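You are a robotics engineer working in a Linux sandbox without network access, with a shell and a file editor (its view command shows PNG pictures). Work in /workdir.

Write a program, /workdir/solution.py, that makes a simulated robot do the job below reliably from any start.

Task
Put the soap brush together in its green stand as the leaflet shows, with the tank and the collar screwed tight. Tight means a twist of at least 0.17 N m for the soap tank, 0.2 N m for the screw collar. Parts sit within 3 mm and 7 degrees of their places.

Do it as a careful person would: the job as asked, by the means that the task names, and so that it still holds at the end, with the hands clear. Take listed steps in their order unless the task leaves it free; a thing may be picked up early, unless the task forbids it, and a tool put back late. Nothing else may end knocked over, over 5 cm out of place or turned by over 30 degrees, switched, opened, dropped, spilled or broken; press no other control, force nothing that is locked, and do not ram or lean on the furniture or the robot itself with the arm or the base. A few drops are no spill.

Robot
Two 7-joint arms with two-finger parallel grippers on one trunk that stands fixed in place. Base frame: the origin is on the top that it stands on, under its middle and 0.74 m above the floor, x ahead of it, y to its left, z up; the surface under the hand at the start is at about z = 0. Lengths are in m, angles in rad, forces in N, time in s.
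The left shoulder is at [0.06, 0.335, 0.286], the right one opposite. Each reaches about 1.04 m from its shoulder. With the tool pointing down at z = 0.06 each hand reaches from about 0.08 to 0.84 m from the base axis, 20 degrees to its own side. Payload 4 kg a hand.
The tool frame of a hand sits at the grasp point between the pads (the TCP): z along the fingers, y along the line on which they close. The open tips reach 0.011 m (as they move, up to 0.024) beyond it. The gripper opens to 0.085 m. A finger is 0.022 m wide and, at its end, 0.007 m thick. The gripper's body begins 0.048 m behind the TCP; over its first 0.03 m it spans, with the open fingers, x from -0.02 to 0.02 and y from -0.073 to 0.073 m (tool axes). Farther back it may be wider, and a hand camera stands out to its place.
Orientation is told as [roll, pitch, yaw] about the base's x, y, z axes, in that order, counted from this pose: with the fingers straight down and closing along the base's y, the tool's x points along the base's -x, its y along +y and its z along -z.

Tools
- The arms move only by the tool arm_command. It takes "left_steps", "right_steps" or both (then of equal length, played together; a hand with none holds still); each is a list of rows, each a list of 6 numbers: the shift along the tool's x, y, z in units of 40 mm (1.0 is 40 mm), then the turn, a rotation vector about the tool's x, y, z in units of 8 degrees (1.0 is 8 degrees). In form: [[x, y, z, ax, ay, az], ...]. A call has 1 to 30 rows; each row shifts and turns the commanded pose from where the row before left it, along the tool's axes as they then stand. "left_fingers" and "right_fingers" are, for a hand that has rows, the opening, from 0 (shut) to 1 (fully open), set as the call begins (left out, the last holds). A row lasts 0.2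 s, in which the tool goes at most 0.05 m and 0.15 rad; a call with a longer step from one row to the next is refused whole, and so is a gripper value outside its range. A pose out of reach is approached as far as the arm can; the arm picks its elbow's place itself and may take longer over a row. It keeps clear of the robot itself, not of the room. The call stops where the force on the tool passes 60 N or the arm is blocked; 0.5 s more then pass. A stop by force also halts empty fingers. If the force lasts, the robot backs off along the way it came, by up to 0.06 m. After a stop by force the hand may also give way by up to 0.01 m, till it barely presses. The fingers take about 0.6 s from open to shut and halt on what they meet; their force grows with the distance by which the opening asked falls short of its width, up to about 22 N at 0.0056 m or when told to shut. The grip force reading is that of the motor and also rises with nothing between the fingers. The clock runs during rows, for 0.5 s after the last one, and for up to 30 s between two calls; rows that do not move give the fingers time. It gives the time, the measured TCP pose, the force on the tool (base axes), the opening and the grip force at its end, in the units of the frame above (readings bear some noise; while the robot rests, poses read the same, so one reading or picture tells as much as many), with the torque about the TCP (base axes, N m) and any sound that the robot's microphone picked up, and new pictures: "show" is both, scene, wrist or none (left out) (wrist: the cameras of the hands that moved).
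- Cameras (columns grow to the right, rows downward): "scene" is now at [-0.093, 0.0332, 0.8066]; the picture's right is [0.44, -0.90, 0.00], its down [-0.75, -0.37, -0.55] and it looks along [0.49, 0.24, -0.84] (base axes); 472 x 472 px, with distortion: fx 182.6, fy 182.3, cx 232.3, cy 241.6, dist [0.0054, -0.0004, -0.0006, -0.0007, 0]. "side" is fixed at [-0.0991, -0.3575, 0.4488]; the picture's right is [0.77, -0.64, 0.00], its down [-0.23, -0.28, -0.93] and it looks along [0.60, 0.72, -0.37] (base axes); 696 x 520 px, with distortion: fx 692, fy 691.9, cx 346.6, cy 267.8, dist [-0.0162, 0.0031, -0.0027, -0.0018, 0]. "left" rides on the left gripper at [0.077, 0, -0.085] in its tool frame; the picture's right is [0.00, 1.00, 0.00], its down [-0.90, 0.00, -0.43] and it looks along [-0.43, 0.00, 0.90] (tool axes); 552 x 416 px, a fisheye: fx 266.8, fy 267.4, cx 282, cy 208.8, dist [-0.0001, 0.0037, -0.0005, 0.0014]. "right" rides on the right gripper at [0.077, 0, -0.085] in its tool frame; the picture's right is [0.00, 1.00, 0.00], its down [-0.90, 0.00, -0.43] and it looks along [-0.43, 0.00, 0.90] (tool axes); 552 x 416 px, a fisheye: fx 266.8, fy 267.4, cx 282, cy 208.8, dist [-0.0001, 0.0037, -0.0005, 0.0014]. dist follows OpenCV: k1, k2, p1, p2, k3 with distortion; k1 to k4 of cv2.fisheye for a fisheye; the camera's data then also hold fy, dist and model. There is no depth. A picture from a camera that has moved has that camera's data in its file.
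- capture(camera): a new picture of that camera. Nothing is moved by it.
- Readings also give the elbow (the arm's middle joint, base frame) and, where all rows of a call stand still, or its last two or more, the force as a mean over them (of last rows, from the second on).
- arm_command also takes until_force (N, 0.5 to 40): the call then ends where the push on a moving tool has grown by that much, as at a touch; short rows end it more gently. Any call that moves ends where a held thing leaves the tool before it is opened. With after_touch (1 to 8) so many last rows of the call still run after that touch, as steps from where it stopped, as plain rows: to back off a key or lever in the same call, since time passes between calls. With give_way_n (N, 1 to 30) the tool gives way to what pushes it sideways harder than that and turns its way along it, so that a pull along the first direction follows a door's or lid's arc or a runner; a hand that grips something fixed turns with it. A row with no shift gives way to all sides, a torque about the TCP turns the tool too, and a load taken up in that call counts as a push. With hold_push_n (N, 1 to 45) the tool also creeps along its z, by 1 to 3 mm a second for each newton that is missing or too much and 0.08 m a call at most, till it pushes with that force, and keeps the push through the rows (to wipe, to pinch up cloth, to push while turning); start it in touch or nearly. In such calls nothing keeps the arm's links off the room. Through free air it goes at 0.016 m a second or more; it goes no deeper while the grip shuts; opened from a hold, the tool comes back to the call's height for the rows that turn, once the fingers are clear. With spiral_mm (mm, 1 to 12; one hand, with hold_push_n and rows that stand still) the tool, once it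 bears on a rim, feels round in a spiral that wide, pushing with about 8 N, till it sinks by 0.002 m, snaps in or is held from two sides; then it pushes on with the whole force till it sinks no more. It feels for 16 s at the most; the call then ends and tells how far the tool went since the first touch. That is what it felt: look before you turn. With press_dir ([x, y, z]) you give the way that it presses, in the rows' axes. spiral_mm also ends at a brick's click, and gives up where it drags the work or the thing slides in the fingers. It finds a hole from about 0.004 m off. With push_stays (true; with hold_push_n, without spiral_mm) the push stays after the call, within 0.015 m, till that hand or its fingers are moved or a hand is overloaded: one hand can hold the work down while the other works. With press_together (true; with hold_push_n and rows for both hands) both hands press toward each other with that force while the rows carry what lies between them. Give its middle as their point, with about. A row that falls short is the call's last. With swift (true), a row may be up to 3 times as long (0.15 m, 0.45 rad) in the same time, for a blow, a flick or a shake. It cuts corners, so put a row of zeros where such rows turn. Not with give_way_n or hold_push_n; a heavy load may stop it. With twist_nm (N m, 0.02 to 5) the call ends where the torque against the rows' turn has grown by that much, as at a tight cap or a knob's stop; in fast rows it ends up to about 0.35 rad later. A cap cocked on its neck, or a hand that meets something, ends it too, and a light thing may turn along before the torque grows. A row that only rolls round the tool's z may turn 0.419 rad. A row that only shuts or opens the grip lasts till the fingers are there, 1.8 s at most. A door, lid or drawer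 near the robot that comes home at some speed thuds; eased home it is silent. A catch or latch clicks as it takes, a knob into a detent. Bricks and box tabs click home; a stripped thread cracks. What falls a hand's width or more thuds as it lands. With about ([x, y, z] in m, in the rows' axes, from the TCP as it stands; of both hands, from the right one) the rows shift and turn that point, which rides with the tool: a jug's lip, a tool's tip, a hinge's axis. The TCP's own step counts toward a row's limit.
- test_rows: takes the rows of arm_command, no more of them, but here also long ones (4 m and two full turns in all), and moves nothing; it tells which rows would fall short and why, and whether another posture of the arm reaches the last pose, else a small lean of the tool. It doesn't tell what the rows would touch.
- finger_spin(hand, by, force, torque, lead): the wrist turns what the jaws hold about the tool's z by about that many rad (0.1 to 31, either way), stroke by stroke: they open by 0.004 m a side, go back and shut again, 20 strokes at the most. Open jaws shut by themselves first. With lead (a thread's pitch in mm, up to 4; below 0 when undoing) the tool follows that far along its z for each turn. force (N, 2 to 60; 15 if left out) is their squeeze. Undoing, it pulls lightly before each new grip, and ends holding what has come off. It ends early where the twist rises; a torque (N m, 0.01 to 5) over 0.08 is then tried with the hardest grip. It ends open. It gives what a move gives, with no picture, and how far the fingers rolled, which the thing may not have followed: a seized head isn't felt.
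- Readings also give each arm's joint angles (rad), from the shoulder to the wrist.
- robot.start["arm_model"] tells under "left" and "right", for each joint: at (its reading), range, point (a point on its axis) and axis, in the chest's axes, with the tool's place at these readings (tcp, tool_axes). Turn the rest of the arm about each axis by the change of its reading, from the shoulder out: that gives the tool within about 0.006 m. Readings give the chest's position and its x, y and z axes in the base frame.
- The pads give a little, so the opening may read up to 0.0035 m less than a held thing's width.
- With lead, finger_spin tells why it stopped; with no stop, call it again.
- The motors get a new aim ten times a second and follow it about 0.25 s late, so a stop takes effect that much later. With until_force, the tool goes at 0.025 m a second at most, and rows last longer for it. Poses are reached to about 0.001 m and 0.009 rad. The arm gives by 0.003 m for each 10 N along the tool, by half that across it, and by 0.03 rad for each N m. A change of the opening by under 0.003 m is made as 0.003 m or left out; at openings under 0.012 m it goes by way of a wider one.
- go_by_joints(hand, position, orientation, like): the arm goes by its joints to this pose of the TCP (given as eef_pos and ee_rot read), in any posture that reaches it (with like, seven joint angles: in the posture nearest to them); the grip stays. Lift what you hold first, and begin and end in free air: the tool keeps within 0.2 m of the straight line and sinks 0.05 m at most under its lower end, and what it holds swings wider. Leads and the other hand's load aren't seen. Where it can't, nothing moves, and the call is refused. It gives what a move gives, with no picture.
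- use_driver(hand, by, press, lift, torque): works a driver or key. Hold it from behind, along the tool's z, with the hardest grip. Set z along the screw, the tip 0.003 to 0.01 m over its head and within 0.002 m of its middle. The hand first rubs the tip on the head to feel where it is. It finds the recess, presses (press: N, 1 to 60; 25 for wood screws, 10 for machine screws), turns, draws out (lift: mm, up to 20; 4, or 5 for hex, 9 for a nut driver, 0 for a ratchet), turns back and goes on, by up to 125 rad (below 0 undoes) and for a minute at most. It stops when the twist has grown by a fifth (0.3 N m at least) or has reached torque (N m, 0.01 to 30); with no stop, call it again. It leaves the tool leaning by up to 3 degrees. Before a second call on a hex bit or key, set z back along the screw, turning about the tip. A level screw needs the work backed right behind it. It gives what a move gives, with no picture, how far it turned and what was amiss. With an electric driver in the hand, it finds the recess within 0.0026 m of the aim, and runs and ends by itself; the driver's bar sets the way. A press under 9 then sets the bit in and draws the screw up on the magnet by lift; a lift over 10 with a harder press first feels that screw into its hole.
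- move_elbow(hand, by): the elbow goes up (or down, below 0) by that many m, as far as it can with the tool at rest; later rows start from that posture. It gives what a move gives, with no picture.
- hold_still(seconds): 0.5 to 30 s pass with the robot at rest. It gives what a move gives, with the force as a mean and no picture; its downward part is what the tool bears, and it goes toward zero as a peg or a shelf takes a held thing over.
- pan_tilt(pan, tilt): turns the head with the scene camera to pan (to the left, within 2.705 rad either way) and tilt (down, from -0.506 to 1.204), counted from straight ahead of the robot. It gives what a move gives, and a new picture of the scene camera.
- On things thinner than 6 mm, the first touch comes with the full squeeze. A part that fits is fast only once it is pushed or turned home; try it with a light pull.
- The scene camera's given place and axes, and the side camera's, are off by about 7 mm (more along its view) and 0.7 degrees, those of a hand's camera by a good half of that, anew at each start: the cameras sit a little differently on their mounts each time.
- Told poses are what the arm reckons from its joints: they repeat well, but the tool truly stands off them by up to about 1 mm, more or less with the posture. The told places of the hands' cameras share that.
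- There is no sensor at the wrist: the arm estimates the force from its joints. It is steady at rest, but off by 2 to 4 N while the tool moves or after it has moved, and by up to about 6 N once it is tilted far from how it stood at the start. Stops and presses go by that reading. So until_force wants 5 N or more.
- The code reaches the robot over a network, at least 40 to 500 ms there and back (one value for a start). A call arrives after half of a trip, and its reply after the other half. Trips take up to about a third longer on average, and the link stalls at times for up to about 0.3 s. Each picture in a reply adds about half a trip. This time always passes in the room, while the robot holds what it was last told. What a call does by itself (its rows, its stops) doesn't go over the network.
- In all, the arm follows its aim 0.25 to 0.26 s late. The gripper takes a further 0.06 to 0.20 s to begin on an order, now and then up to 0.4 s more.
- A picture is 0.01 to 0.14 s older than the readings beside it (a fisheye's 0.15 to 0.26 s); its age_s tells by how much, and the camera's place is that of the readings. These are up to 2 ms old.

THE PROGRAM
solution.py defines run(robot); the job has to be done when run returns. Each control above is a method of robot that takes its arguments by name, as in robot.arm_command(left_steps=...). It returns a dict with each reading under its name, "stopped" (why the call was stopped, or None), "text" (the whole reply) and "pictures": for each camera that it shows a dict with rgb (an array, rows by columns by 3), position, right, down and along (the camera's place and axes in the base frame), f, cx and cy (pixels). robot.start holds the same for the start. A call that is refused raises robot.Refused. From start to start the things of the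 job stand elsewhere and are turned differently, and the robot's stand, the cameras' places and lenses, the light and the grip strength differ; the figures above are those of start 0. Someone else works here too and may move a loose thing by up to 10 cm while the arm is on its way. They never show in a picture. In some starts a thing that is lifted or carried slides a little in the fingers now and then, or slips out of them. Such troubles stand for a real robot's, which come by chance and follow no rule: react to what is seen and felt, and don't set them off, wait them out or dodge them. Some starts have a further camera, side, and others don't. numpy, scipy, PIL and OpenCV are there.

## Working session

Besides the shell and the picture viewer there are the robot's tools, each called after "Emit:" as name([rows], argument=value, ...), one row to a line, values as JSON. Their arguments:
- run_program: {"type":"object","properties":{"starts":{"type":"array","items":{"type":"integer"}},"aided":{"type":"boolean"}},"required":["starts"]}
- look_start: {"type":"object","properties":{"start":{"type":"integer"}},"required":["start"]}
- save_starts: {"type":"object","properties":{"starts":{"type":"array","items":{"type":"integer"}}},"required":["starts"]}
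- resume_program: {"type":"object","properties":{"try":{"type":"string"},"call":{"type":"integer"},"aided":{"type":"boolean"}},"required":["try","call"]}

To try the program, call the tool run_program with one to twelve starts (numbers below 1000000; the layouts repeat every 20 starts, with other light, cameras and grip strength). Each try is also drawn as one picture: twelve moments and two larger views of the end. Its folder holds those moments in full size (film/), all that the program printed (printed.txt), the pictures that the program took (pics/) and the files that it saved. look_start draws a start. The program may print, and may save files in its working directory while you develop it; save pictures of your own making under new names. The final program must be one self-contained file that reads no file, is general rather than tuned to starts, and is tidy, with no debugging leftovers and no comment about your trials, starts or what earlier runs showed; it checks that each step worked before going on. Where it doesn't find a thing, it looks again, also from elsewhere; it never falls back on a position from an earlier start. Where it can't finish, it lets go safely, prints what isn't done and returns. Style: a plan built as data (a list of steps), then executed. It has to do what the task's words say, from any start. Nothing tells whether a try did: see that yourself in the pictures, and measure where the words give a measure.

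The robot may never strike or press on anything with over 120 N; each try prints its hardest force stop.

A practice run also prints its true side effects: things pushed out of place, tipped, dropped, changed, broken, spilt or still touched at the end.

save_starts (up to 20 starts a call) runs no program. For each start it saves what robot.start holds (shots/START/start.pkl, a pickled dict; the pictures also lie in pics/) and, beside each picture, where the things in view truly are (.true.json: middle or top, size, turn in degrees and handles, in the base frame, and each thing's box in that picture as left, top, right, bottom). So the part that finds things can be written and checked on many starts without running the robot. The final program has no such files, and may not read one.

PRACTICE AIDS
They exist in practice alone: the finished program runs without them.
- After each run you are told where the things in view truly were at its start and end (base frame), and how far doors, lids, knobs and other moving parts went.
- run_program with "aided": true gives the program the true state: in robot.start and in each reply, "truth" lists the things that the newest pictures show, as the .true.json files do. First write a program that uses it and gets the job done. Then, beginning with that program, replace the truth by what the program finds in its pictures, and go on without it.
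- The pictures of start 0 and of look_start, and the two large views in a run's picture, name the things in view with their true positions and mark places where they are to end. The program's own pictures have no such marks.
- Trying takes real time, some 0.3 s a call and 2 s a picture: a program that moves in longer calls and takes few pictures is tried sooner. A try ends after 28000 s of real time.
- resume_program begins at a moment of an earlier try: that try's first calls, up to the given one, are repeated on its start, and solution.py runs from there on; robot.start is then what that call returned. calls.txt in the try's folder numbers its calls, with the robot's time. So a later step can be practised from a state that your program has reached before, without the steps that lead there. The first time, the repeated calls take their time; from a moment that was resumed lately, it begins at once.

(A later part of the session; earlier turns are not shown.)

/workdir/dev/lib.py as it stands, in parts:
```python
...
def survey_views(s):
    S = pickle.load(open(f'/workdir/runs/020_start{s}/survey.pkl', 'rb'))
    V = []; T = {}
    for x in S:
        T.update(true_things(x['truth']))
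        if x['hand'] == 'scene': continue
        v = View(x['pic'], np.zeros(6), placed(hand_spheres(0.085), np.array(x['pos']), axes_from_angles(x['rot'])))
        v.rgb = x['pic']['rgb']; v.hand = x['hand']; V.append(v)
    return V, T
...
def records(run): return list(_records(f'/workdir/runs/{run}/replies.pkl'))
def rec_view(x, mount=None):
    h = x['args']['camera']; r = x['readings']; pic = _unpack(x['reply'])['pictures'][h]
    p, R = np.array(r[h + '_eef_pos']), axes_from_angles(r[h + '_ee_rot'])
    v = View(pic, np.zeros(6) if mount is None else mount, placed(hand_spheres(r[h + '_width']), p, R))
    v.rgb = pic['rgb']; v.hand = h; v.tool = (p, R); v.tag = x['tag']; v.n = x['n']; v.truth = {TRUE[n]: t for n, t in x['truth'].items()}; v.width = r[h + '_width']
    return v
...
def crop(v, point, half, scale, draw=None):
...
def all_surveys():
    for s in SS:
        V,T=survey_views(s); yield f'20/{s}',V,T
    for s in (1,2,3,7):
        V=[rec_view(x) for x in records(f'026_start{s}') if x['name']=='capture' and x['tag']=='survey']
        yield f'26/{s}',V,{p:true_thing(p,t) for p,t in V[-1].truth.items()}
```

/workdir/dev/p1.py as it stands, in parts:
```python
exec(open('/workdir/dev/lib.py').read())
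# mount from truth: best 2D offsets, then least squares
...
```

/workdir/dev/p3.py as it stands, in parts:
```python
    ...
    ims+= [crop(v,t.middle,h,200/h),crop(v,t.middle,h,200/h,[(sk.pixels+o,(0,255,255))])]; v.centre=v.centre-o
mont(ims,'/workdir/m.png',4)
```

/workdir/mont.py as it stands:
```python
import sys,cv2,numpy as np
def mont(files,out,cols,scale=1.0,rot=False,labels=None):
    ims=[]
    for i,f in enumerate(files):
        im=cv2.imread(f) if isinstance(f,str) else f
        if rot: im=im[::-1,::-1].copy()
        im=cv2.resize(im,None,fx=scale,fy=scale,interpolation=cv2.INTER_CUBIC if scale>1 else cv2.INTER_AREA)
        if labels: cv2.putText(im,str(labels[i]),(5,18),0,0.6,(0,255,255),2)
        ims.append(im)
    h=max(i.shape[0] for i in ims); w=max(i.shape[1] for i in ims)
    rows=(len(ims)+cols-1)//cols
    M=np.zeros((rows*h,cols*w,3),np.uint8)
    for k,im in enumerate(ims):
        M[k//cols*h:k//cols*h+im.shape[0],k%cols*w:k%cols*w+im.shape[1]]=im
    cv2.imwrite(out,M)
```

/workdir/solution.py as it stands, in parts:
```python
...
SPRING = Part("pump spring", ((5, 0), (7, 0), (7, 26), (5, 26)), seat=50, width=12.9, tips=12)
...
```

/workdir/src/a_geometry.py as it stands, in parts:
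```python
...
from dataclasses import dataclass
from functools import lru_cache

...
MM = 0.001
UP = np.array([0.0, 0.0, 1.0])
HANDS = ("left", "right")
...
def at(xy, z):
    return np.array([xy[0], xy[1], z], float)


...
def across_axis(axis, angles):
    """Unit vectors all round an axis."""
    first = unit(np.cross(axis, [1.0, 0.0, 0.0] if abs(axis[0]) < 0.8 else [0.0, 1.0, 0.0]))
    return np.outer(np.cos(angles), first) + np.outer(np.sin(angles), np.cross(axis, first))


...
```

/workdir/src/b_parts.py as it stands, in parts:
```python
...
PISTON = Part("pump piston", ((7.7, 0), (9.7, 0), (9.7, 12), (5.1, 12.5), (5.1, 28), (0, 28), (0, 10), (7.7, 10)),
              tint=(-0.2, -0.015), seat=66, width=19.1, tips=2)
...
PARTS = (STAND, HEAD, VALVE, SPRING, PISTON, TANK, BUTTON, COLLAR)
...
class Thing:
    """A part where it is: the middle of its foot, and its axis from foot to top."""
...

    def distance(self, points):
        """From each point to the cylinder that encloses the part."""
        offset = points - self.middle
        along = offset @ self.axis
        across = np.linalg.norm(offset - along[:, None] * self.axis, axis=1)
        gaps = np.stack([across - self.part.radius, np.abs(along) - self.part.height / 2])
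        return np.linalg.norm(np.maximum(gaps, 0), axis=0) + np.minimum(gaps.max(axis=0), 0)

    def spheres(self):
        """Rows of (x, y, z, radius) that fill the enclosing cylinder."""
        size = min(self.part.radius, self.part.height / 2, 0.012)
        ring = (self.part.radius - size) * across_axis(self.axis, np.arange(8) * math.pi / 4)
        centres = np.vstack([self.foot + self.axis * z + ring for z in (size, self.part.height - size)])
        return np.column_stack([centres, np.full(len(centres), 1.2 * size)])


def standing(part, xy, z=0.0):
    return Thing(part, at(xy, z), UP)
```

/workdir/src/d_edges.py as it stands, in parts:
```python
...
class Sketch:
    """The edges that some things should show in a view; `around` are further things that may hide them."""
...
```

```bash
cd /workdir && cat > src/c_view.py <<'E'


# ---------------------------------------------------------------- pictures

def table_grid(x_range, y_range, step):
    x, y = np.meshgrid(np.arange(*x_range, step), np.arange(*y_range, step), indexing="ij")
    return np.dstack([x, y, np.zeros_like(x)])


def disc(radius):
    return cv2.getStructuringElement(cv2.MORPH_ELLIPSE, (2 * radius + 1, 2 * radius + 1))


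class Camera:
    """What has been learnt about a hand's camera."""

    def __init__(self):
        self.mount = np.zeros(6)            # a shift and a turn in its own axes that correct its told place
        self.table = np.zeros((0, 2))       # tints of the table top in its pictures


class View:
    """A picture of a hand's camera; `body` are spheres that cover the hand."""

    def __init__(self, picture, camera, body):
        self.rgb, self.camera = picture["rgb"], camera
        self.told_place = np.array(picture["position"], float)
        self.told_axes = Rotation.from_matrix(
            np.column_stack([picture["right"], picture["down"], picture["along"]])).as_matrix()
        self.focal = np.array([picture["f"], picture.get("fy", picture["f"])])
        self.centre = np.array([picture["cx"], picture["cy"]])
        self.dist = np.array(picture["dist"][:4])
        self.size = np.array(self.rgb.shape[1::-1])
        self.remount()
        rows, columns = np.indices(self.rgb.shape[:2])
        self.lens = np.hypot(columns - self.centre[0], rows - self.centre[1]) < 1.05 * self.focal[0]
        self.usable = self.lens & ~self.covered(body)
        red, green, blue = np.moveaxis(np.log(cv2.GaussianBlur(self.rgb.astype(np.float32), (0, 0), 0.7) + 6), 2, 0)
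        self.raw_tints = np.dstack([red - blue, green - (red + blue) / 2])
        pixels = self.project(table_grid((0.12, 0.48), (-0.08, 0.4), 0.02))
        camera.table = np.vstack([camera.table, self.sample(self.raw_tints, pixels)[self.flag(self.usable, pixels)]])

    @cached_property
    def tints(self):
        """Warmth and greenness of each pixel, less those of the table top round it."""
        tints = self.raw_tints - np.median(self.camera.table, axis=0).astype(np.float32)
        warmth, greenness = np.moveaxis(cv2.GaussianBlur(tints, (0, 0), 1.5), 2, 0)
        bare = ((np.abs(warmth - 0.03) < 0.16) & (np.abs(greenness) < 0.045) & self.usable).astype(np.float32)
        return tints - cv2.blur(tints * bare[..., None], (41, 41)) / (cv2.blur(bare, (41, 41))[..., None] + 0.03)

    @cached_property
    def slopes(self):
        """xx, xy and yy of the colour gradient, in units of the picture's grain."""
        mix = np.array([[0.58, 0.58, 0.58], [1.4, 0, -1.4], [-0.8, 1.6, -0.8]], np.float32)
        image = cv2.GaussianBlur(self.rgb.astype(np.float32) @ mix.T, (0, 0), 0.8)
        dx, dy = cv2.Scharr(image, -1, 1, 0) / 32, cv2.Scharr(image, -1, 0, 1) / 32
        tensor = np.dstack([(dx * dx).sum(axis=2), (dx * dy).sum(axis=2), (dy * dy).sum(axis=2)])
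        return tensor / max(np.median(tensor[..., 0] + tensor[..., 2]), 1.0)

    def remount(self):
        self.place = self.told_place + self.told_axes @ self.camera.mount[:3]
        self.axes = self.told_axes @ Rotation.from_rotvec(self.camera.mount[3:]).as_matrix()

    def project(self, points):
        local = (points - self.place) @ self.axes
        across = np.maximum(np.hypot(local[..., 0], local[..., 1]), 1e-9)
        angle = np.arctan2(across, local[..., 2])
        bent = angle * np.polyval(np.r_[self.dist[::-1], 1.0], np.minimum(angle, 1.5) ** 2)
        return self.centre + self.focal * local[..., :2] * (bent / across)[..., None]

    def worth(self, points):
        """How much this picture can tell about points on the table: more from near by and from above."""
        offset = self.place - points
        reach = np.linalg.norm(offset, axis=-1)
        return np.maximum(offset[..., 2] / reach - 0.45, 0) / reach ** 2

    def covered(self, spheres):
        """The pixels behind these spheres."""
        mask = np.zeros(self.rgb.shape[:2], np.uint8)
        for *centre, radius in spheres:
            offset = centre - self.place
            reach = np.linalg.norm(offset)
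            if reach > 1.3 * radius and offset @ self.axes[:, 2] > 0.2 * reach:
                ring = across_axis(offset / reach, np.arange(16) * math.pi / 8) * radius
                cv2.fillConvexPoly(mask, np.round(self.project(centre + ring)).astype(np.int32), 1)
        return mask > 0

    def silhouette(self, thing, margin):
        """The pixels behind a part's enclosing cylinder."""
        ring = across_axis(thing.axis, np.arange(16) * math.pi / 8) * (thing.part.radius + margin)
        corners = np.vstack([thing.foot + ring, thing.foot + thing.axis * (thing.part.height + margin) + ring])
        mask = np.zeros(self.rgb.shape[:2], np.uint8)
        cv2.fillConvexPoly(mask, cv2.convexHull(np.round(self.project(corners)).astype(np.int32)), 1)
        return mask > 0

    def flag(self, mask, pixels):
        """A mask's value at pixels; False outside the picture."""
        index = np.round(pixels).astype(int)
        inside = ((index >= 0) & (index < self.size)).all(axis=-1)
        index = np.clip(index, 0, self.size - 1)
        return inside & mask[index[..., 1], index[..., 0]]

    def sample(self, image, pixels):
        flat = pixels.reshape(len(pixels), -1, 2).astype(np.float32)
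        values = cv2.remap(image, flat, None, cv2.INTER_LINEAR, borderMode=cv2.BORDER_REPLICATE)
        return values.reshape(pixels.shape[:-1] + image.shape[2:])


def bare_table(view, things):
    """The pixels that surely show the table top, or one of these things on it."""
    warmth, greenness = np.moveaxis(cv2.GaussianBlur(view.tints, (0, 0), 1.0), 2, 0)
    bare = (warmth > -0.09) & (warmth < 0.25) & (np.abs(greenness) < 0.045)
    for thing in things:
        bare |= view.silhouette(thing, 0.008)
    bare = cv2.morphologyEx((bare & view.usable).astype(np.uint8), cv2.MORPH_OPEN, disc(8))
    return cv2.erode(bare, disc(2)) > 0


class Room:
    """What stands on the table apart from the parts: a height for each cell, up to the lowest free line of sight."""

    CELL, TALLEST = 0.008, 0.28
    X, Y = (-0.2, 0.9), (-0.7, 0.8)

    def __init__(self, views, things):
        ground = table_grid(self.X, self.Y, self.CELL)
        heights = np.full(ground.shape[:2], self.TALLEST)
        for view in views:
            bare = bare_table(view, things)
            for z in np.arange(0, self.TALLEST, self.CELL):
                free = view.flag(bare, view.project(ground + z * UP))
                heights[free] = np.minimum(heights[free], z)
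        self.heights = ndimage.grey_closing(ndimage.grey_opening(heights, size=2), size=3)
        solid = self.heights[:, :, None] > np.arange(self.CELL / 2, self.TALLEST + 0.16, self.CELL)
        self.field = (ndimage.distance_transform_edt(~solid) - ndimage.distance_transform_edt(solid)) * self.CELL
        self.field -= np.sign(self.field) * self.CELL / 2

    def distance(self, points):
        index = (points - [self.X[0], self.Y[0], self.CELL / 2]) / self.CELL
        return ndimage.map_coordinates(self.field, index.T, order=1, mode="nearest")
E
sed -i 's/^from functools import lru_cache/from functools import cached_property, lru_cache/' src/a_geometry.py
python3 - <<'E'
s=open('src/b_parts.py').read()
s=s.replace('''    def distance(self, points):
        """From each point to the cylinder''','''    def shifted(self, shift):
        return Thing(self.part, self.foot + shift, self.axis)

    def distance(self, points):
        """From each point to the cylinder''')
open('src/b_parts.py','w').write(s)
s=open('dev/lib.py').read()
s=s.replace("V = []; T = {}\n","V = []; T = {}; C = {h: Camera() for h in HANDS}\n").replace("View(x['pic'], np.zeros(6),","View(x['pic'], C[x['hand']],")
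s=s.replace("def rec_view(x, mount=None):","def rec_view(x, C):").replace("np.zeros(6) if mount is None else mount","C[h]")
s=s.replace("V=[rec_view(x) for x in records(f'026","C={h: Camera() for h in HANDS}; V=[rec_view(x, C) for x in records(f'026")
open('dev/lib.py','w').write(s)
E
cat >> src/d_edges.py <<'E'


def square(count):
    """Whole-number points of a square round the origin."""
    return np.mgrid[-count:count + 1, -count:count + 1].reshape(2, -1).T


def fit(views, things, reach, around=()):
    """The level shift, within reach, that best lays things on the pictures' edges, and how well they then agree."""
    middle = things[-1].middle
    useful = sorted((view for view in views if view.worth(middle) > 0 and view.flag(view.lens, view.project(middle))),
                    key=lambda view: -view.worth(middle))
    sketches = list(islice((s for s in (Sketch(view, things, around) for view in useful) if s.share > 0.6), 4))
    if not sketches:
        return np.zeros(3), 0.0
    flows = [sketch.flow(np.eye(3)[:2] * MM) / MM for sketch in sketches]
    weights = [sketch.view.worth(middle) * sketch.share for sketch in sketches]

    def rate(measure, shifts):
        return np.average([measure(sketch, sketch.pixels + np.tensordot(shifts, flow, 1))
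                           for sketch, flow in zip(sketches, flows)], axis=0, weights=weights)

    step = 1.5 * np.linalg.norm(sketches[0].view.place - middle) / sketches[0].view.focal[0]
    shifts = square(math.ceil(reach / step)) * step
    for finer in (0.4, 0.12):
        shifts = shifts[np.argmax(rate(Sketch.strength, shifts))] + square(2) * finer * step
    best = shifts[np.argmax(rate(Sketch.strength, shifts))]
    return at(best, 0), rate(Sketch.agreement, best[None])[0]
E
sed -i 's/^from functools import cached_property, lru_cache/from functools import cached_property, lru_cache\nfrom itertools import islice/' src/a_geometry.py
cat > src/d_find.py <<'E'


# ---------------------------------------------------------------- finding the parts

SCAN_STEP = 0.002
TINT_SCALE = np.array([1, 2.5], np.float32)


def likeness(view, part):
    """For each pixel, from 0 to 1: whether it has the part's tint, and whether it has any but the table's."""
    tints, wanted = view.tints * TINT_SCALE, np.array(part.tint, np.float32) * TINT_SCALE
    size = np.linalg.norm(wanted)
    along, off = tints @ wanted / size, np.abs(tints @ [wanted[1], -wanted[0]]) / size
    like = (np.clip((along / size - 0.25) / 0.45, 0, 1) * np.clip(3.5 - along / size, 0, 1)
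            * np.clip(2 - off / (0.08 + 0.25 * np.abs(along)), 0, 1))
    return like.astype(np.float32), np.clip(np.hypot(along, off) / 0.1 - 0.7, 0, 1).astype(np.float32)


def band(inner, outer):
    """A kernel that averages over a ring."""
    count = math.ceil(outer / SCAN_STEP)
    radius = np.hypot(*np.mgrid[-count:count + 1, -count:count + 1]) * SCAN_STEP
    kernel = ((radius >= inner) & (radius <= outer)).astype(np.float32)
    return kernel / kernel.sum()


def blobs(views, part, ground):
    """(score, place) for each patch of the part's tint and size with table round it, the likeliest first."""
    core, ring = band(0, 0.85 * part.radius), band(1.25 * part.radius + 0.004, 1.25 * part.radius + 0.012)
    points = ground + 0.6 * part.height * UP
    total, weight = 0.0, 1.0
    for view in views:
        pixels = view.project(points)
        seen = view.flag(view.usable, pixels).astype(np.float32)
        like, foreign = (view.sample(image, pixels) * seen for image in likeness(view, part))
        core_seen, ring_seen = cv2.filter2D(seen, -1, core), cv2.filter2D(seen, -1, ring)
        inside = cv2.filter2D(like, -1, core) / (core_seen + 1e-3)
        outside = cv2.filter2D(like + foreign, -1, ring) / (2 * ring_seen + 1e-3)
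        worth = view.worth(points) * (core_seen > 0.9) * (ring_seen > 0.5)
        total, weight = total + worth * inside * (1 - outside), weight + worth
    scores = total / weight
    peaks = (scores == ndimage.maximum_filter(scores, 9)) & (scores > 0.2)
    return sorted(zip(scores[peaks], ground[peaks]), key=lambda blob: -blob[0])
E
cat > dev/p6.py <<'E'
exec(open('/workdir/dev/lib.py').read())
def calibrate(views, things):
    sights=[]
    for k,t in enumerate(things):
        for v in views:
            sh,a=fit([v],[t],REACH)
            if a>0.3: sights.append((v,k,v.project(t.middle+sh)))
    cams=list({v.camera:0 for v in views})
    def res(x):
        for c,m in zip(cams,x[:12].reshape(2,6)): c.mount=m*MM
        for v in views: v.remount()
        P=[t.middle+at(s,0)*MM for t,s in zip(things,x[12:].reshape(-1,2))]
        return np.r_[np.concatenate([(v.project(P[k])-p)*np.linalg.norm(P[k]-v.place)/0.267/0.7 for v,k,p in sights]),x[:12]/np.tile([3,3,5,6,6,6],2)]
    x=least_squares(res,np.r_[cams[0].mount/MM,cams[1].mount/MM,np.zeros(2*len(things))],loss='soft_l1').x; r=res(x)
    return [t.shifted(at(s,0)*MM) for t,s in zip(things,x[12:].reshape(-1,2))],len(sights),np.median(np.abs(r))
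ground=table_grid((0.05,0.7),(-0.35,0.65),SCAN_STEP)
for name,V,T in all_surveys():
    t0=time.time(); out=[]; F=[]
    for p in sorted(PARTS,key=lambda p:-p.radius):
        if p is PISTON:
            for REACH in (0.012,0.003): F,n,r=calibrate(V,F)
            out.append(f'CAL {n} {r:.2f} {max(np.linalg.norm(t.foot-T[t.part].foot) for t in F)*1000:.1f}')
        res=[]
        for sc,xy in blobs(V,p,ground)[:5]:
            if p.radius>0.012:
                near=sorted(V,key=lambda v:-v.worth(xy)*v.flag(v.usable,v.project(xy)))[:4]
                fs=[fit([v],[standing(p,xy)],0.012) for v in near]; a=np.mean(sorted(f[1] for f in fs)[1:]); sh=np.median([f[0] for f in fs],axis=0)
            else: sh,a=fit(V,[standing(p,xy)],0.005)
            who=[q.name.split()[-1][:4] for q,t in T.items() if np.linalg.norm(t.foot-xy)<q.radius+0.006]+['-']
            res.append((sc*a,sc,a,who[0],standing(p,xy+sh)))
        me=p.name.split()[-1][:4]
        good=max([r for r in res if r[3]==me],key=lambda r:r[0]); bad=max([r for r in res if r[3]!=me]+[(0,0,0,'')],key=lambda r:r[0]); F.append(good[4])
        out.append(f'{me} {good[1]*100:.0f}x{good[2]*100:.0f}/{bad[3]}{bad[1]*100:.0f}x{bad[2]*100:.0f}'+(f' e{np.linalg.norm(good[4].foot-T[p].foot)*1000:.1f}' if p.radius<0.012 else ''))
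    print(name,'|'.join(out),round(time.time()-t0,1))
E
python3 dev/p6.py
```

```text
20/0 stan 75x84/-42x24|head 82x78/tank58x69|tank 79x68/head78x74|coll 65x94/head59x70|butt 80x77/-37x38|CAL 35 0.47 1.7|pist 88x66/-77x46 e2.0|valv 91x72/-37x16 e0.8|spri 85x36/pist80x61 e0.9 3.2
20/1 stan 79x80/-41x22|head 88x79/coll64x56|tank 75x67/head84x76|coll 65x92/head71x74|butt 78x78/-38x43|CAL 37 0.36 2.5|pist 90x71/-78x44 e0.4|valv 90x64/-49x21 e0.5|spri 84x37/pist84x63 e3.5 3.2
20/2 stan 77x75/-42x22|head 93x77/tank59x69|tank 82x67/head86x76|coll 70x93/head71x60|butt 85x78/-37x43|CAL 37 0.40 1.8|pist 87x70/-69x56 e1.1|valv 85x55/-49x21 e0.6|spri 85x43/pist79x61 e0.6 3.4
20/4 stan 75x64/-39x21|head 82x76/tank56x68|tank 81x64/head77x75|coll 72x94/head73x72|butt 80x72/-35x43|CAL 36 0.42 2.2|pist 87x59/-75x44 e0.8|valv 82x53/-41x17 e1.6|spri 81x39/pist76x53 e1.7 3.5
20/5 stan 81x81/-41x20|head 87x76/tank61x64|tank 80x64/head81x71|coll 69x86/head71x66|butt 68x75/-40x42|CAL 33 0.34 2.2|pist 89x62/-68x49 e1.0|valv 84x55/-48x16 e2.1|spri 86x41/pist79x60 e1.4 3.4
20/7 stan 89x81/-42x21|head 94x73/tank62x59|tank 81x61/head83x70|coll 71x92/head72x59|butt 78x73/-37x42|CAL 39 0.34 1.9|pist 89x63/-70x50 e2.5|valv 88x61/-50x20 e2.5|spri 89x45/pist82x58 e1.7 3.4
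20/8 stan 90x71/-37x22|head 79x77/tank61x69|tank 82x67/head75x78|coll 70x95/head72x74|butt 86x72/-34x43|CAL 35 0.34 1.9|pist 85x59/-76x44 e1.6|valv 91x68/-28x12 e1.0|spri 88x44/pist81x52 e0.4 3.3
20/10 stan 86x85/-39x22|head 86x83/tank49x65|tank 74x66/head77x77|coll 60x92/head66x59|butt 75x74/-40x43|CAL 36 0.38 1.8|pist 87x62/-70x56 e1.5|valv 90x67/-51x22 e2.1|spri 89x46/pist78x54 e2.3 3.3
20/12 stan 81x75/-42x20|head 91x80/tank64x71|tank 82x69/head89x79|coll 67x93/head68x71|butt 82x64/-33x42|CAL 37 0.50 1.4|pist 90x69/-76x47 e1.1|valv 80x59/-40x17 e1.9|spri 82x44/pist84x58 e1.1 3.2
20/14 stan 73x78/-45x19|head 91x80/tank60x67|tank 82x66/head88x79|coll 67x93/head73x71|butt 88x62/-36x33|CAL 34 0.38 2.1|pist 84x70/-74x47 e1.2|valv 89x65/-48x20 e2.1|spri 83x38/pist81x56 e2.0 3.2
20/15 stan 78x81/-41x22|head 89x79/tank61x69|tank 80x67/head83x73|coll 69x94/head76x73|butt 81x79/-40x45|CAL 37 0.33 2.3|pist 86x67/-72x50 e2.8|valv 89x63/-49x21 e1.5|spri 88x48/pist79x59 e1.2 3.2
20/17 stan 70x87/-43x21|head 87x77/tank64x63|tank 81x65/head81x74|coll 69x93/head63x70|butt 81x76/-39x41|CAL 36 0.33 2.2|pist 88x66/-70x55 e1.4|valv 91x76/-49x19 e1.1|spri 82x45/pist81x63 e2.0 3.2
26/1 stan 81x81/-42x21|head 87x73/coll65x58|tank 76x67/head80x63|coll 65x92/head69x61|butt 78x79/-33x37|CAL 43 0.41 2.2|pist 91x72/-76x40 e0.4|valv 89x66/-35x18 e0.7|spri 86x44/pist84x61 e2.4 4.1
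26/2 stan 81x79/-42x20|head 92x80/tank58x70|tank 80x67/head86x79|coll 71x93/head73x65|butt 87x78/-29x35|CAL 40 0.41 1.7|pist 87x68/-77x38 e1.1|valv 81x68/-25x21 e0.8|spri 81x33/pist78x61 e1.3 3.9
26/3 stan 91x82/-39x21|head 81x73/tank57x70|tank 80x67/head61x69|coll 65x94/head75x64|butt 83x75/-33x41|CAL 43 0.55 1.8|pist 88x61/-75x39 e1.1|valv 78x56/-34x19 e1.5|spri 80x41/pist83x53 e0.4 4.0
26/7 stan 88x81/-43x21|head 92x75/tank61x59|tank 80x61/head77x72|coll 71x91/head73x62|butt 76x74/-30x35|CAL 48 0.47 2.1|pist 76x62/-68x42 e2.1|valv 74x62/-35x22 e2.8|spri 87x42/pist71x56 e1.5 3.9
```

```bash
cd /workdir && cat > dev/p7.py <<'E'
exec(open('/workdir/dev/p6.py').read().split('ground=table_grid')[0])
ground=table_grid((0.05,0.7),(-0.35,0.65),SCAN_STEP)
ims=[];L=[];D=[]
for name,V,T in all_surveys():
    F=list(T.values())
    for REACH in (0.012,0.003): F,n,r=calibrate(V,F)
    D.append((name,[(v.camera.mount.copy()) for v in V],F))
    if name in('20/0','20/2','20/10','20/14','26/1','26/7'):
      for sc,xy in blobs(V,SPRING,ground)[:5]:
        sh,a=fit(V,[standing(SPRING,xy)],0.005)
        near=sorted(V,key=lambda v:-v.worth(xy)*v.flag(v.usable,v.project(xy)))
        ims+=[crop(v,xy+0.013*UP,24,4) for v in near[:2]]; L+=['%.2f %.2f'%(sc,a),'%.2f %.2f'%tuple(xy[:2])]
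mont(ims,'/workdir/m.png',10,labels=L)
pickle.dump([(n,m,[(PARTS.index(t.part),t.foot) for t in F]) for n,m,F in D],open('/workdir/dev/cal.pkl','wb'))
E
python3 dev/p7.py
```

```text
(no output)
```

View /workdir/m.png

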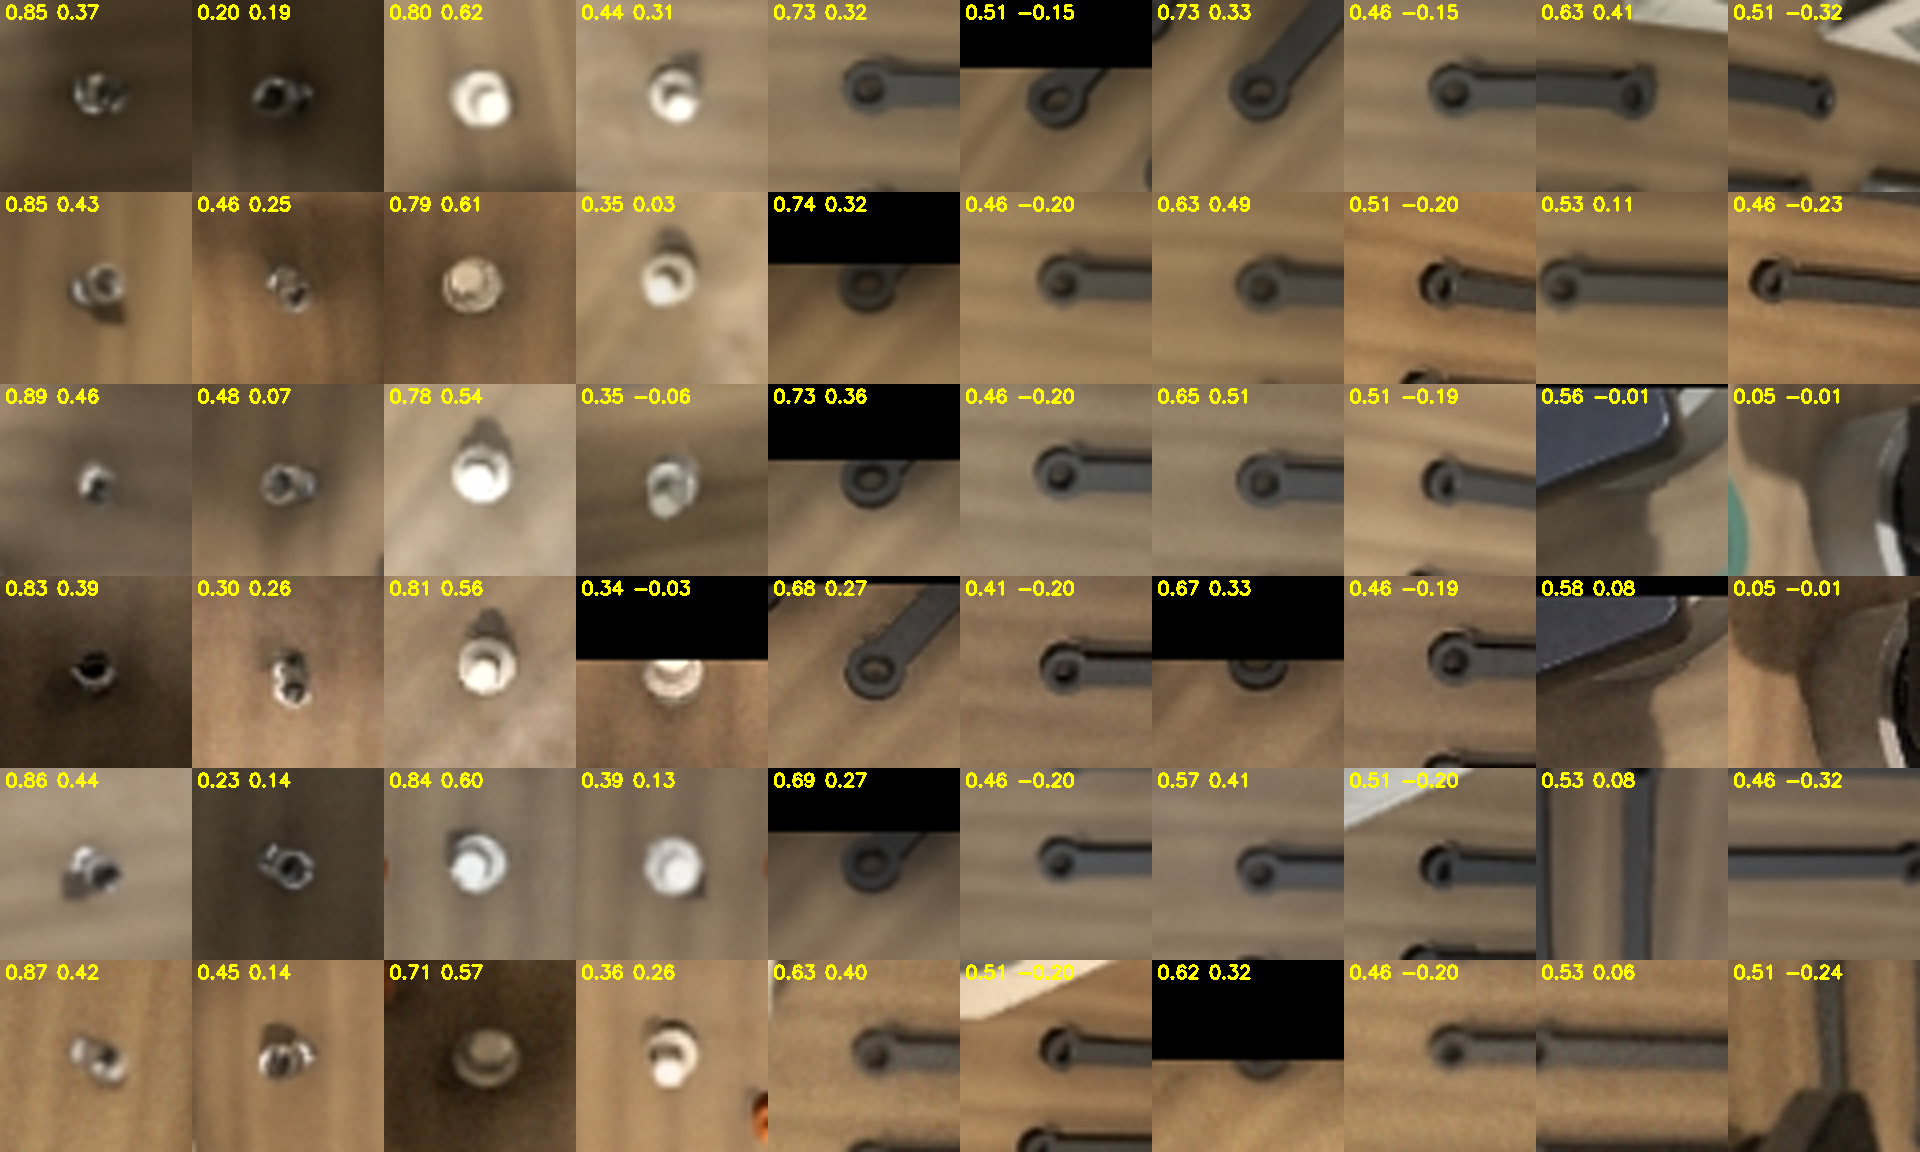

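```bash
cd /workdir && python3 - <<'E'
s=open('src/d_find.py').read()
s=s.replace('''def likeness(view, part):
    """For each pixel, from 0 to 1: whether it has the part's tint, and whether it has any but the table's."""
    tints, wanted = view.tints * TINT_SCALE,''','''def likeness(tints, part):
    """For each pixel, from 0 to 1: whether it has the part's tint, and whether it has any but the table's."""
    tints, wanted = tints * TINT_SCALE,''').replace("in likeness(view, part))","in likeness(view.tints, part))")
s+='''

def overlap(view, thing):
    """From 0 to 1: how well the patch of the part's tint matches its silhouette."""
    round_ = across_axis(thing.axis, np.linspace(0, 2 * math.pi, 21))
    rings = view.project(np.array([thing.foot + (r * round_ + z * thing.axis) * MM for r, z in thing.part.outline]))
    border = 0.012 * view.focal[0] / np.linalg.norm(thing.middle - view.place)
    low = np.clip(rings.min(axis=(0, 1)) - border, 0, view.size - 1).astype(int)
    high = np.clip(rings.max(axis=(0, 1)) + border, low + 1, view.size).astype(int)
    window = np.s_[low[1]:high[1], low[0]:high[0]]
    shape = np.zeros((high - low)[::-1], np.uint8)
    rings = np.round((rings - low) * 16).astype(np.int32)
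    for a, b in zip(rings, np.roll(rings, 1, axis=0)):
        for patch in np.stack([a[:-1], a[1:], b[1:], b[:-1]], axis=1):
            cv2.fillConvexPoly(shape, patch, 1, shift=4)
    near = view.usable[window] & (cv2.distanceTransform(1 - shape, cv2.DIST_L2, 3) < border)
    like = likeness(view.tints[window], thing.part)[0]
    return (like * shape)[near].sum() / (np.maximum(like, shape)[near].sum() + 1)
'''
open('src/d_find.py','w').write(s)
s=open('dev/p6.py').read()
s=s.replace("a=np.mean(sorted(f[1] for f in fs)[1:]);","a=np.mean(sorted(f[1] for f in fs)[1:]); sc=np.mean([overlap(v,standing(p,xy+f[0])) for v,f in zip(near,fs)]);")
s=s.replace("            if p.radius>0.012:\n                near=sorted(V,key=lambda v:-v.worth(xy)*v.flag(v.usable,v.project(xy)))[:4]\n","            near=sorted(V,key=lambda v:-v.worth(xy)*v.flag(v.usable,v.project(xy)))[:4]\n            if p.radius>0.012:\n")
s=s.replace("else: sh,a=fit(V,[standing(p,xy)],0.005)","else: sh,a=fit(V,[standing(p,xy)],0.005); sc=np.mean([overlap(v,standing(p,xy+sh)) for v in near])")
s=s.replace("if p.radius<0.012 else ''))","if p.radius<0.012 else ''))\n        if p.radius<0.012: b=max([r for r in res if r[3]=='-']+[(0,0,0)],key=lambda r:r[0]); out[-1]+=f' -{b[1]*100:.0f}x{b[2]*100:.0f}'")
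open('dev/p6.py','w').write(s)
E
python3 dev/p6.py
```

```text
20/0 stan 74x84/-63x24|head 80x78/tank63x69|tank 88x68/head63x74|coll 85x94/head56x70|butt 90x77/-43x38|CAL 35 0.47 1.7|pist 73x66/-55x46 e2.0 -55x46|valv 84x72/-33x16 e0.8 -33x16|spri 78x36/pist61x61 e0.9 -47x33 3.5
20/1 stan 83x80/-64x21|head 88x79/tank58x69|tank 86x67/head76x76|coll 84x92/head53x74|butt 89x78/-46x43|CAL 37 0.36 2.5|pist 81x71/-55x44 e0.4 -55x44|valv 85x64/-35x21 e0.5 -35x21|spri 67x37/pist59x63 e3.5 -32x45 3.6
20/2 stan 71x75/-62x22|head 89x77/tank62x69|tank 86x67/head74x76|coll 82x93/tank58x69|butt 89x78/-43x43|CAL 37 0.40 1.8|pist 80x70/-56x45 e1.1 -56x45|valv 79x55/-32x21 e0.6 -32x21|spri 73x43/pist58x61 e0.6 -41x50 3.4
20/4 stan 76x64/-60x21|head 75x76/tank56x68|tank 83x64/head70x75|coll 84x94/tank58x71|butt 90x72/-44x43|CAL 36 0.42 2.2|pist 74x59/-54x44 e0.8 -54x44|valv 75x53/-32x17 e1.6 -32x17|spri 75x39/pist55x53 e1.7 -46x41 3.2
20/5 stan 75x81/-62x20|head 87x76/tank63x64|tank 85x64/head75x71|coll 81x86/head51x66|butt 89x75/-46x42|CAL 33 0.34 2.2|pist 79x62/-48x49 e1.0 -48x49|valv 81x55/-32x16 e2.1 -32x16|spri 75x41/pist63x60 e1.4 -41x42 3.2
20/7 stan 84x81/-60x21|head 90x73/tank66x59|tank 87x61/head69x70|coll 83x92/tank55x56|butt 90x73/-43x42|CAL 39 0.34 1.9|pist 74x63/-46x50 e2.5 -46x50|valv 84x61/-31x22 e2.5 -31x22|spri 68x45/pist68x58 e1.7 -43x47 3.1
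20/8 stan 87x71/-60x22|head 75x77/tank68x69|tank 89x67/head65x78|coll 86x95/head54x74|butt 91x72/-45x43|CAL 35 0.34 1.9|pist 75x59/-57x44 e1.6 -57x44|valv 85x68/-35x10 e1.0 -35x10|spri 80x44/pist64x52 e0.4 -45x41 3.3
20/10 stan 85x85/-59x22|head 89x83/tank62x65|tank 76x66/head73x77|coll 85x92/head49x59|butt 89x74/-46x43|CAL 36 0.38 1.8|pist 79x62/-59x45 e1.5 -59x45|valv 81x67/-35x22 e2.1 -35x22|spri 84x46/pist62x54 e2.3 -48x37 4.4
20/12 stan 77x75/-60x20|head 86x80/tank70x71|tank 89x69/head72x79|coll 87x93/tank57x74|butt 88x64/-44x42|CAL 37 0.50 1.4|pist 82x69/-55x47 e1.1 -55x47|valv 75x59/-33x17 e1.9 -33x17|spri 74x44/pist69x58 e1.1 -43x33 4.5
20/14 stan 71x78/-63x19|head 89x80/tank63x67|tank 88x66/head75x79|coll 86x93/tank54x66|butt 91x62/-43x33|CAL 34 0.38 2.1|pist 84x70/-53x46 e1.2 -53x46|valv 83x65/-26x25 e2.1 -26x25|spri 73x38/pist62x56 e2.0 -44x32 4.9
20/15 stan 76x81/-59x22|head 87x79/tank61x69|tank 89x67/head73x73|coll 80x94/head53x73|butt 92x79/-45x45|CAL 37 0.33 2.3|pist 79x67/-50x50 e2.8 -50x50|valv 84x63/-33x21 e1.5 -33x21|spri 79x48/pist63x59 e1.2 -47x48 4.8
20/17 stan 59x87/-62x21|head 75x77/tank65x63|tank 88x65/head67x74|coll 86x93/head61x70|butt 90x76/-47x40|CAL 36 0.33 2.2|pist 81x66/-49x55 e1.4 -49x55|valv 86x76/-34x19 e1.1 -34x19|spri 67x45/pist62x63 e2.0 -45x48 4.9
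26/1 stan 82x81/-62x21|head 86x73/tank58x68|tank 86x67/head72x63|coll 83x92/head53x61|butt 88x79/-47x37|CAL 43 0.41 2.2|pist 80x72/-54x40 e0.4 -54x40|valv 81x66/-30x18 e0.7 -30x18|spri 73x44/pist61x61 e2.4 -33x40 6.5
26/2 stan 77x79/-60x20|head 89x80/tank64x70|tank 87x67/head75x79|coll 82x93/head51x65|butt 88x78/-39x35|CAL 40 0.41 1.7|pist 80x68/-54x38 e1.1 -54x38|valv 79x68/-21x21 e0.8 -21x21|spri 78x33/pist58x61 e1.3 -36x39 6.1
26/3 stan 89x82/-60x21|head 80x73/tank58x70|tank 83x67/head67x69|coll 79x94/head60x64|butt 88x75/-47x41|CAL 43 0.55 1.8|pist 74x61/-54x39 e1.1 -54x39|valv 83x56/-28x19 e1.5 -28x19|spri 64x41/pist65x53 e0.4 -40x38 6.2
26/7 stan 83x81/-62x21|head 89x75/tank72x59|tank 90x61/head70x72|coll 83x91/head49x62|butt 89x74/-44x35|CAL 48 0.47 2.1|pist 77x62/-46x42 e2.1 -46x42|valv 74x62/-28x22 e2.8 -28x22|spri 73x42/pist69x56 e1.5 -47x40 5.7
```

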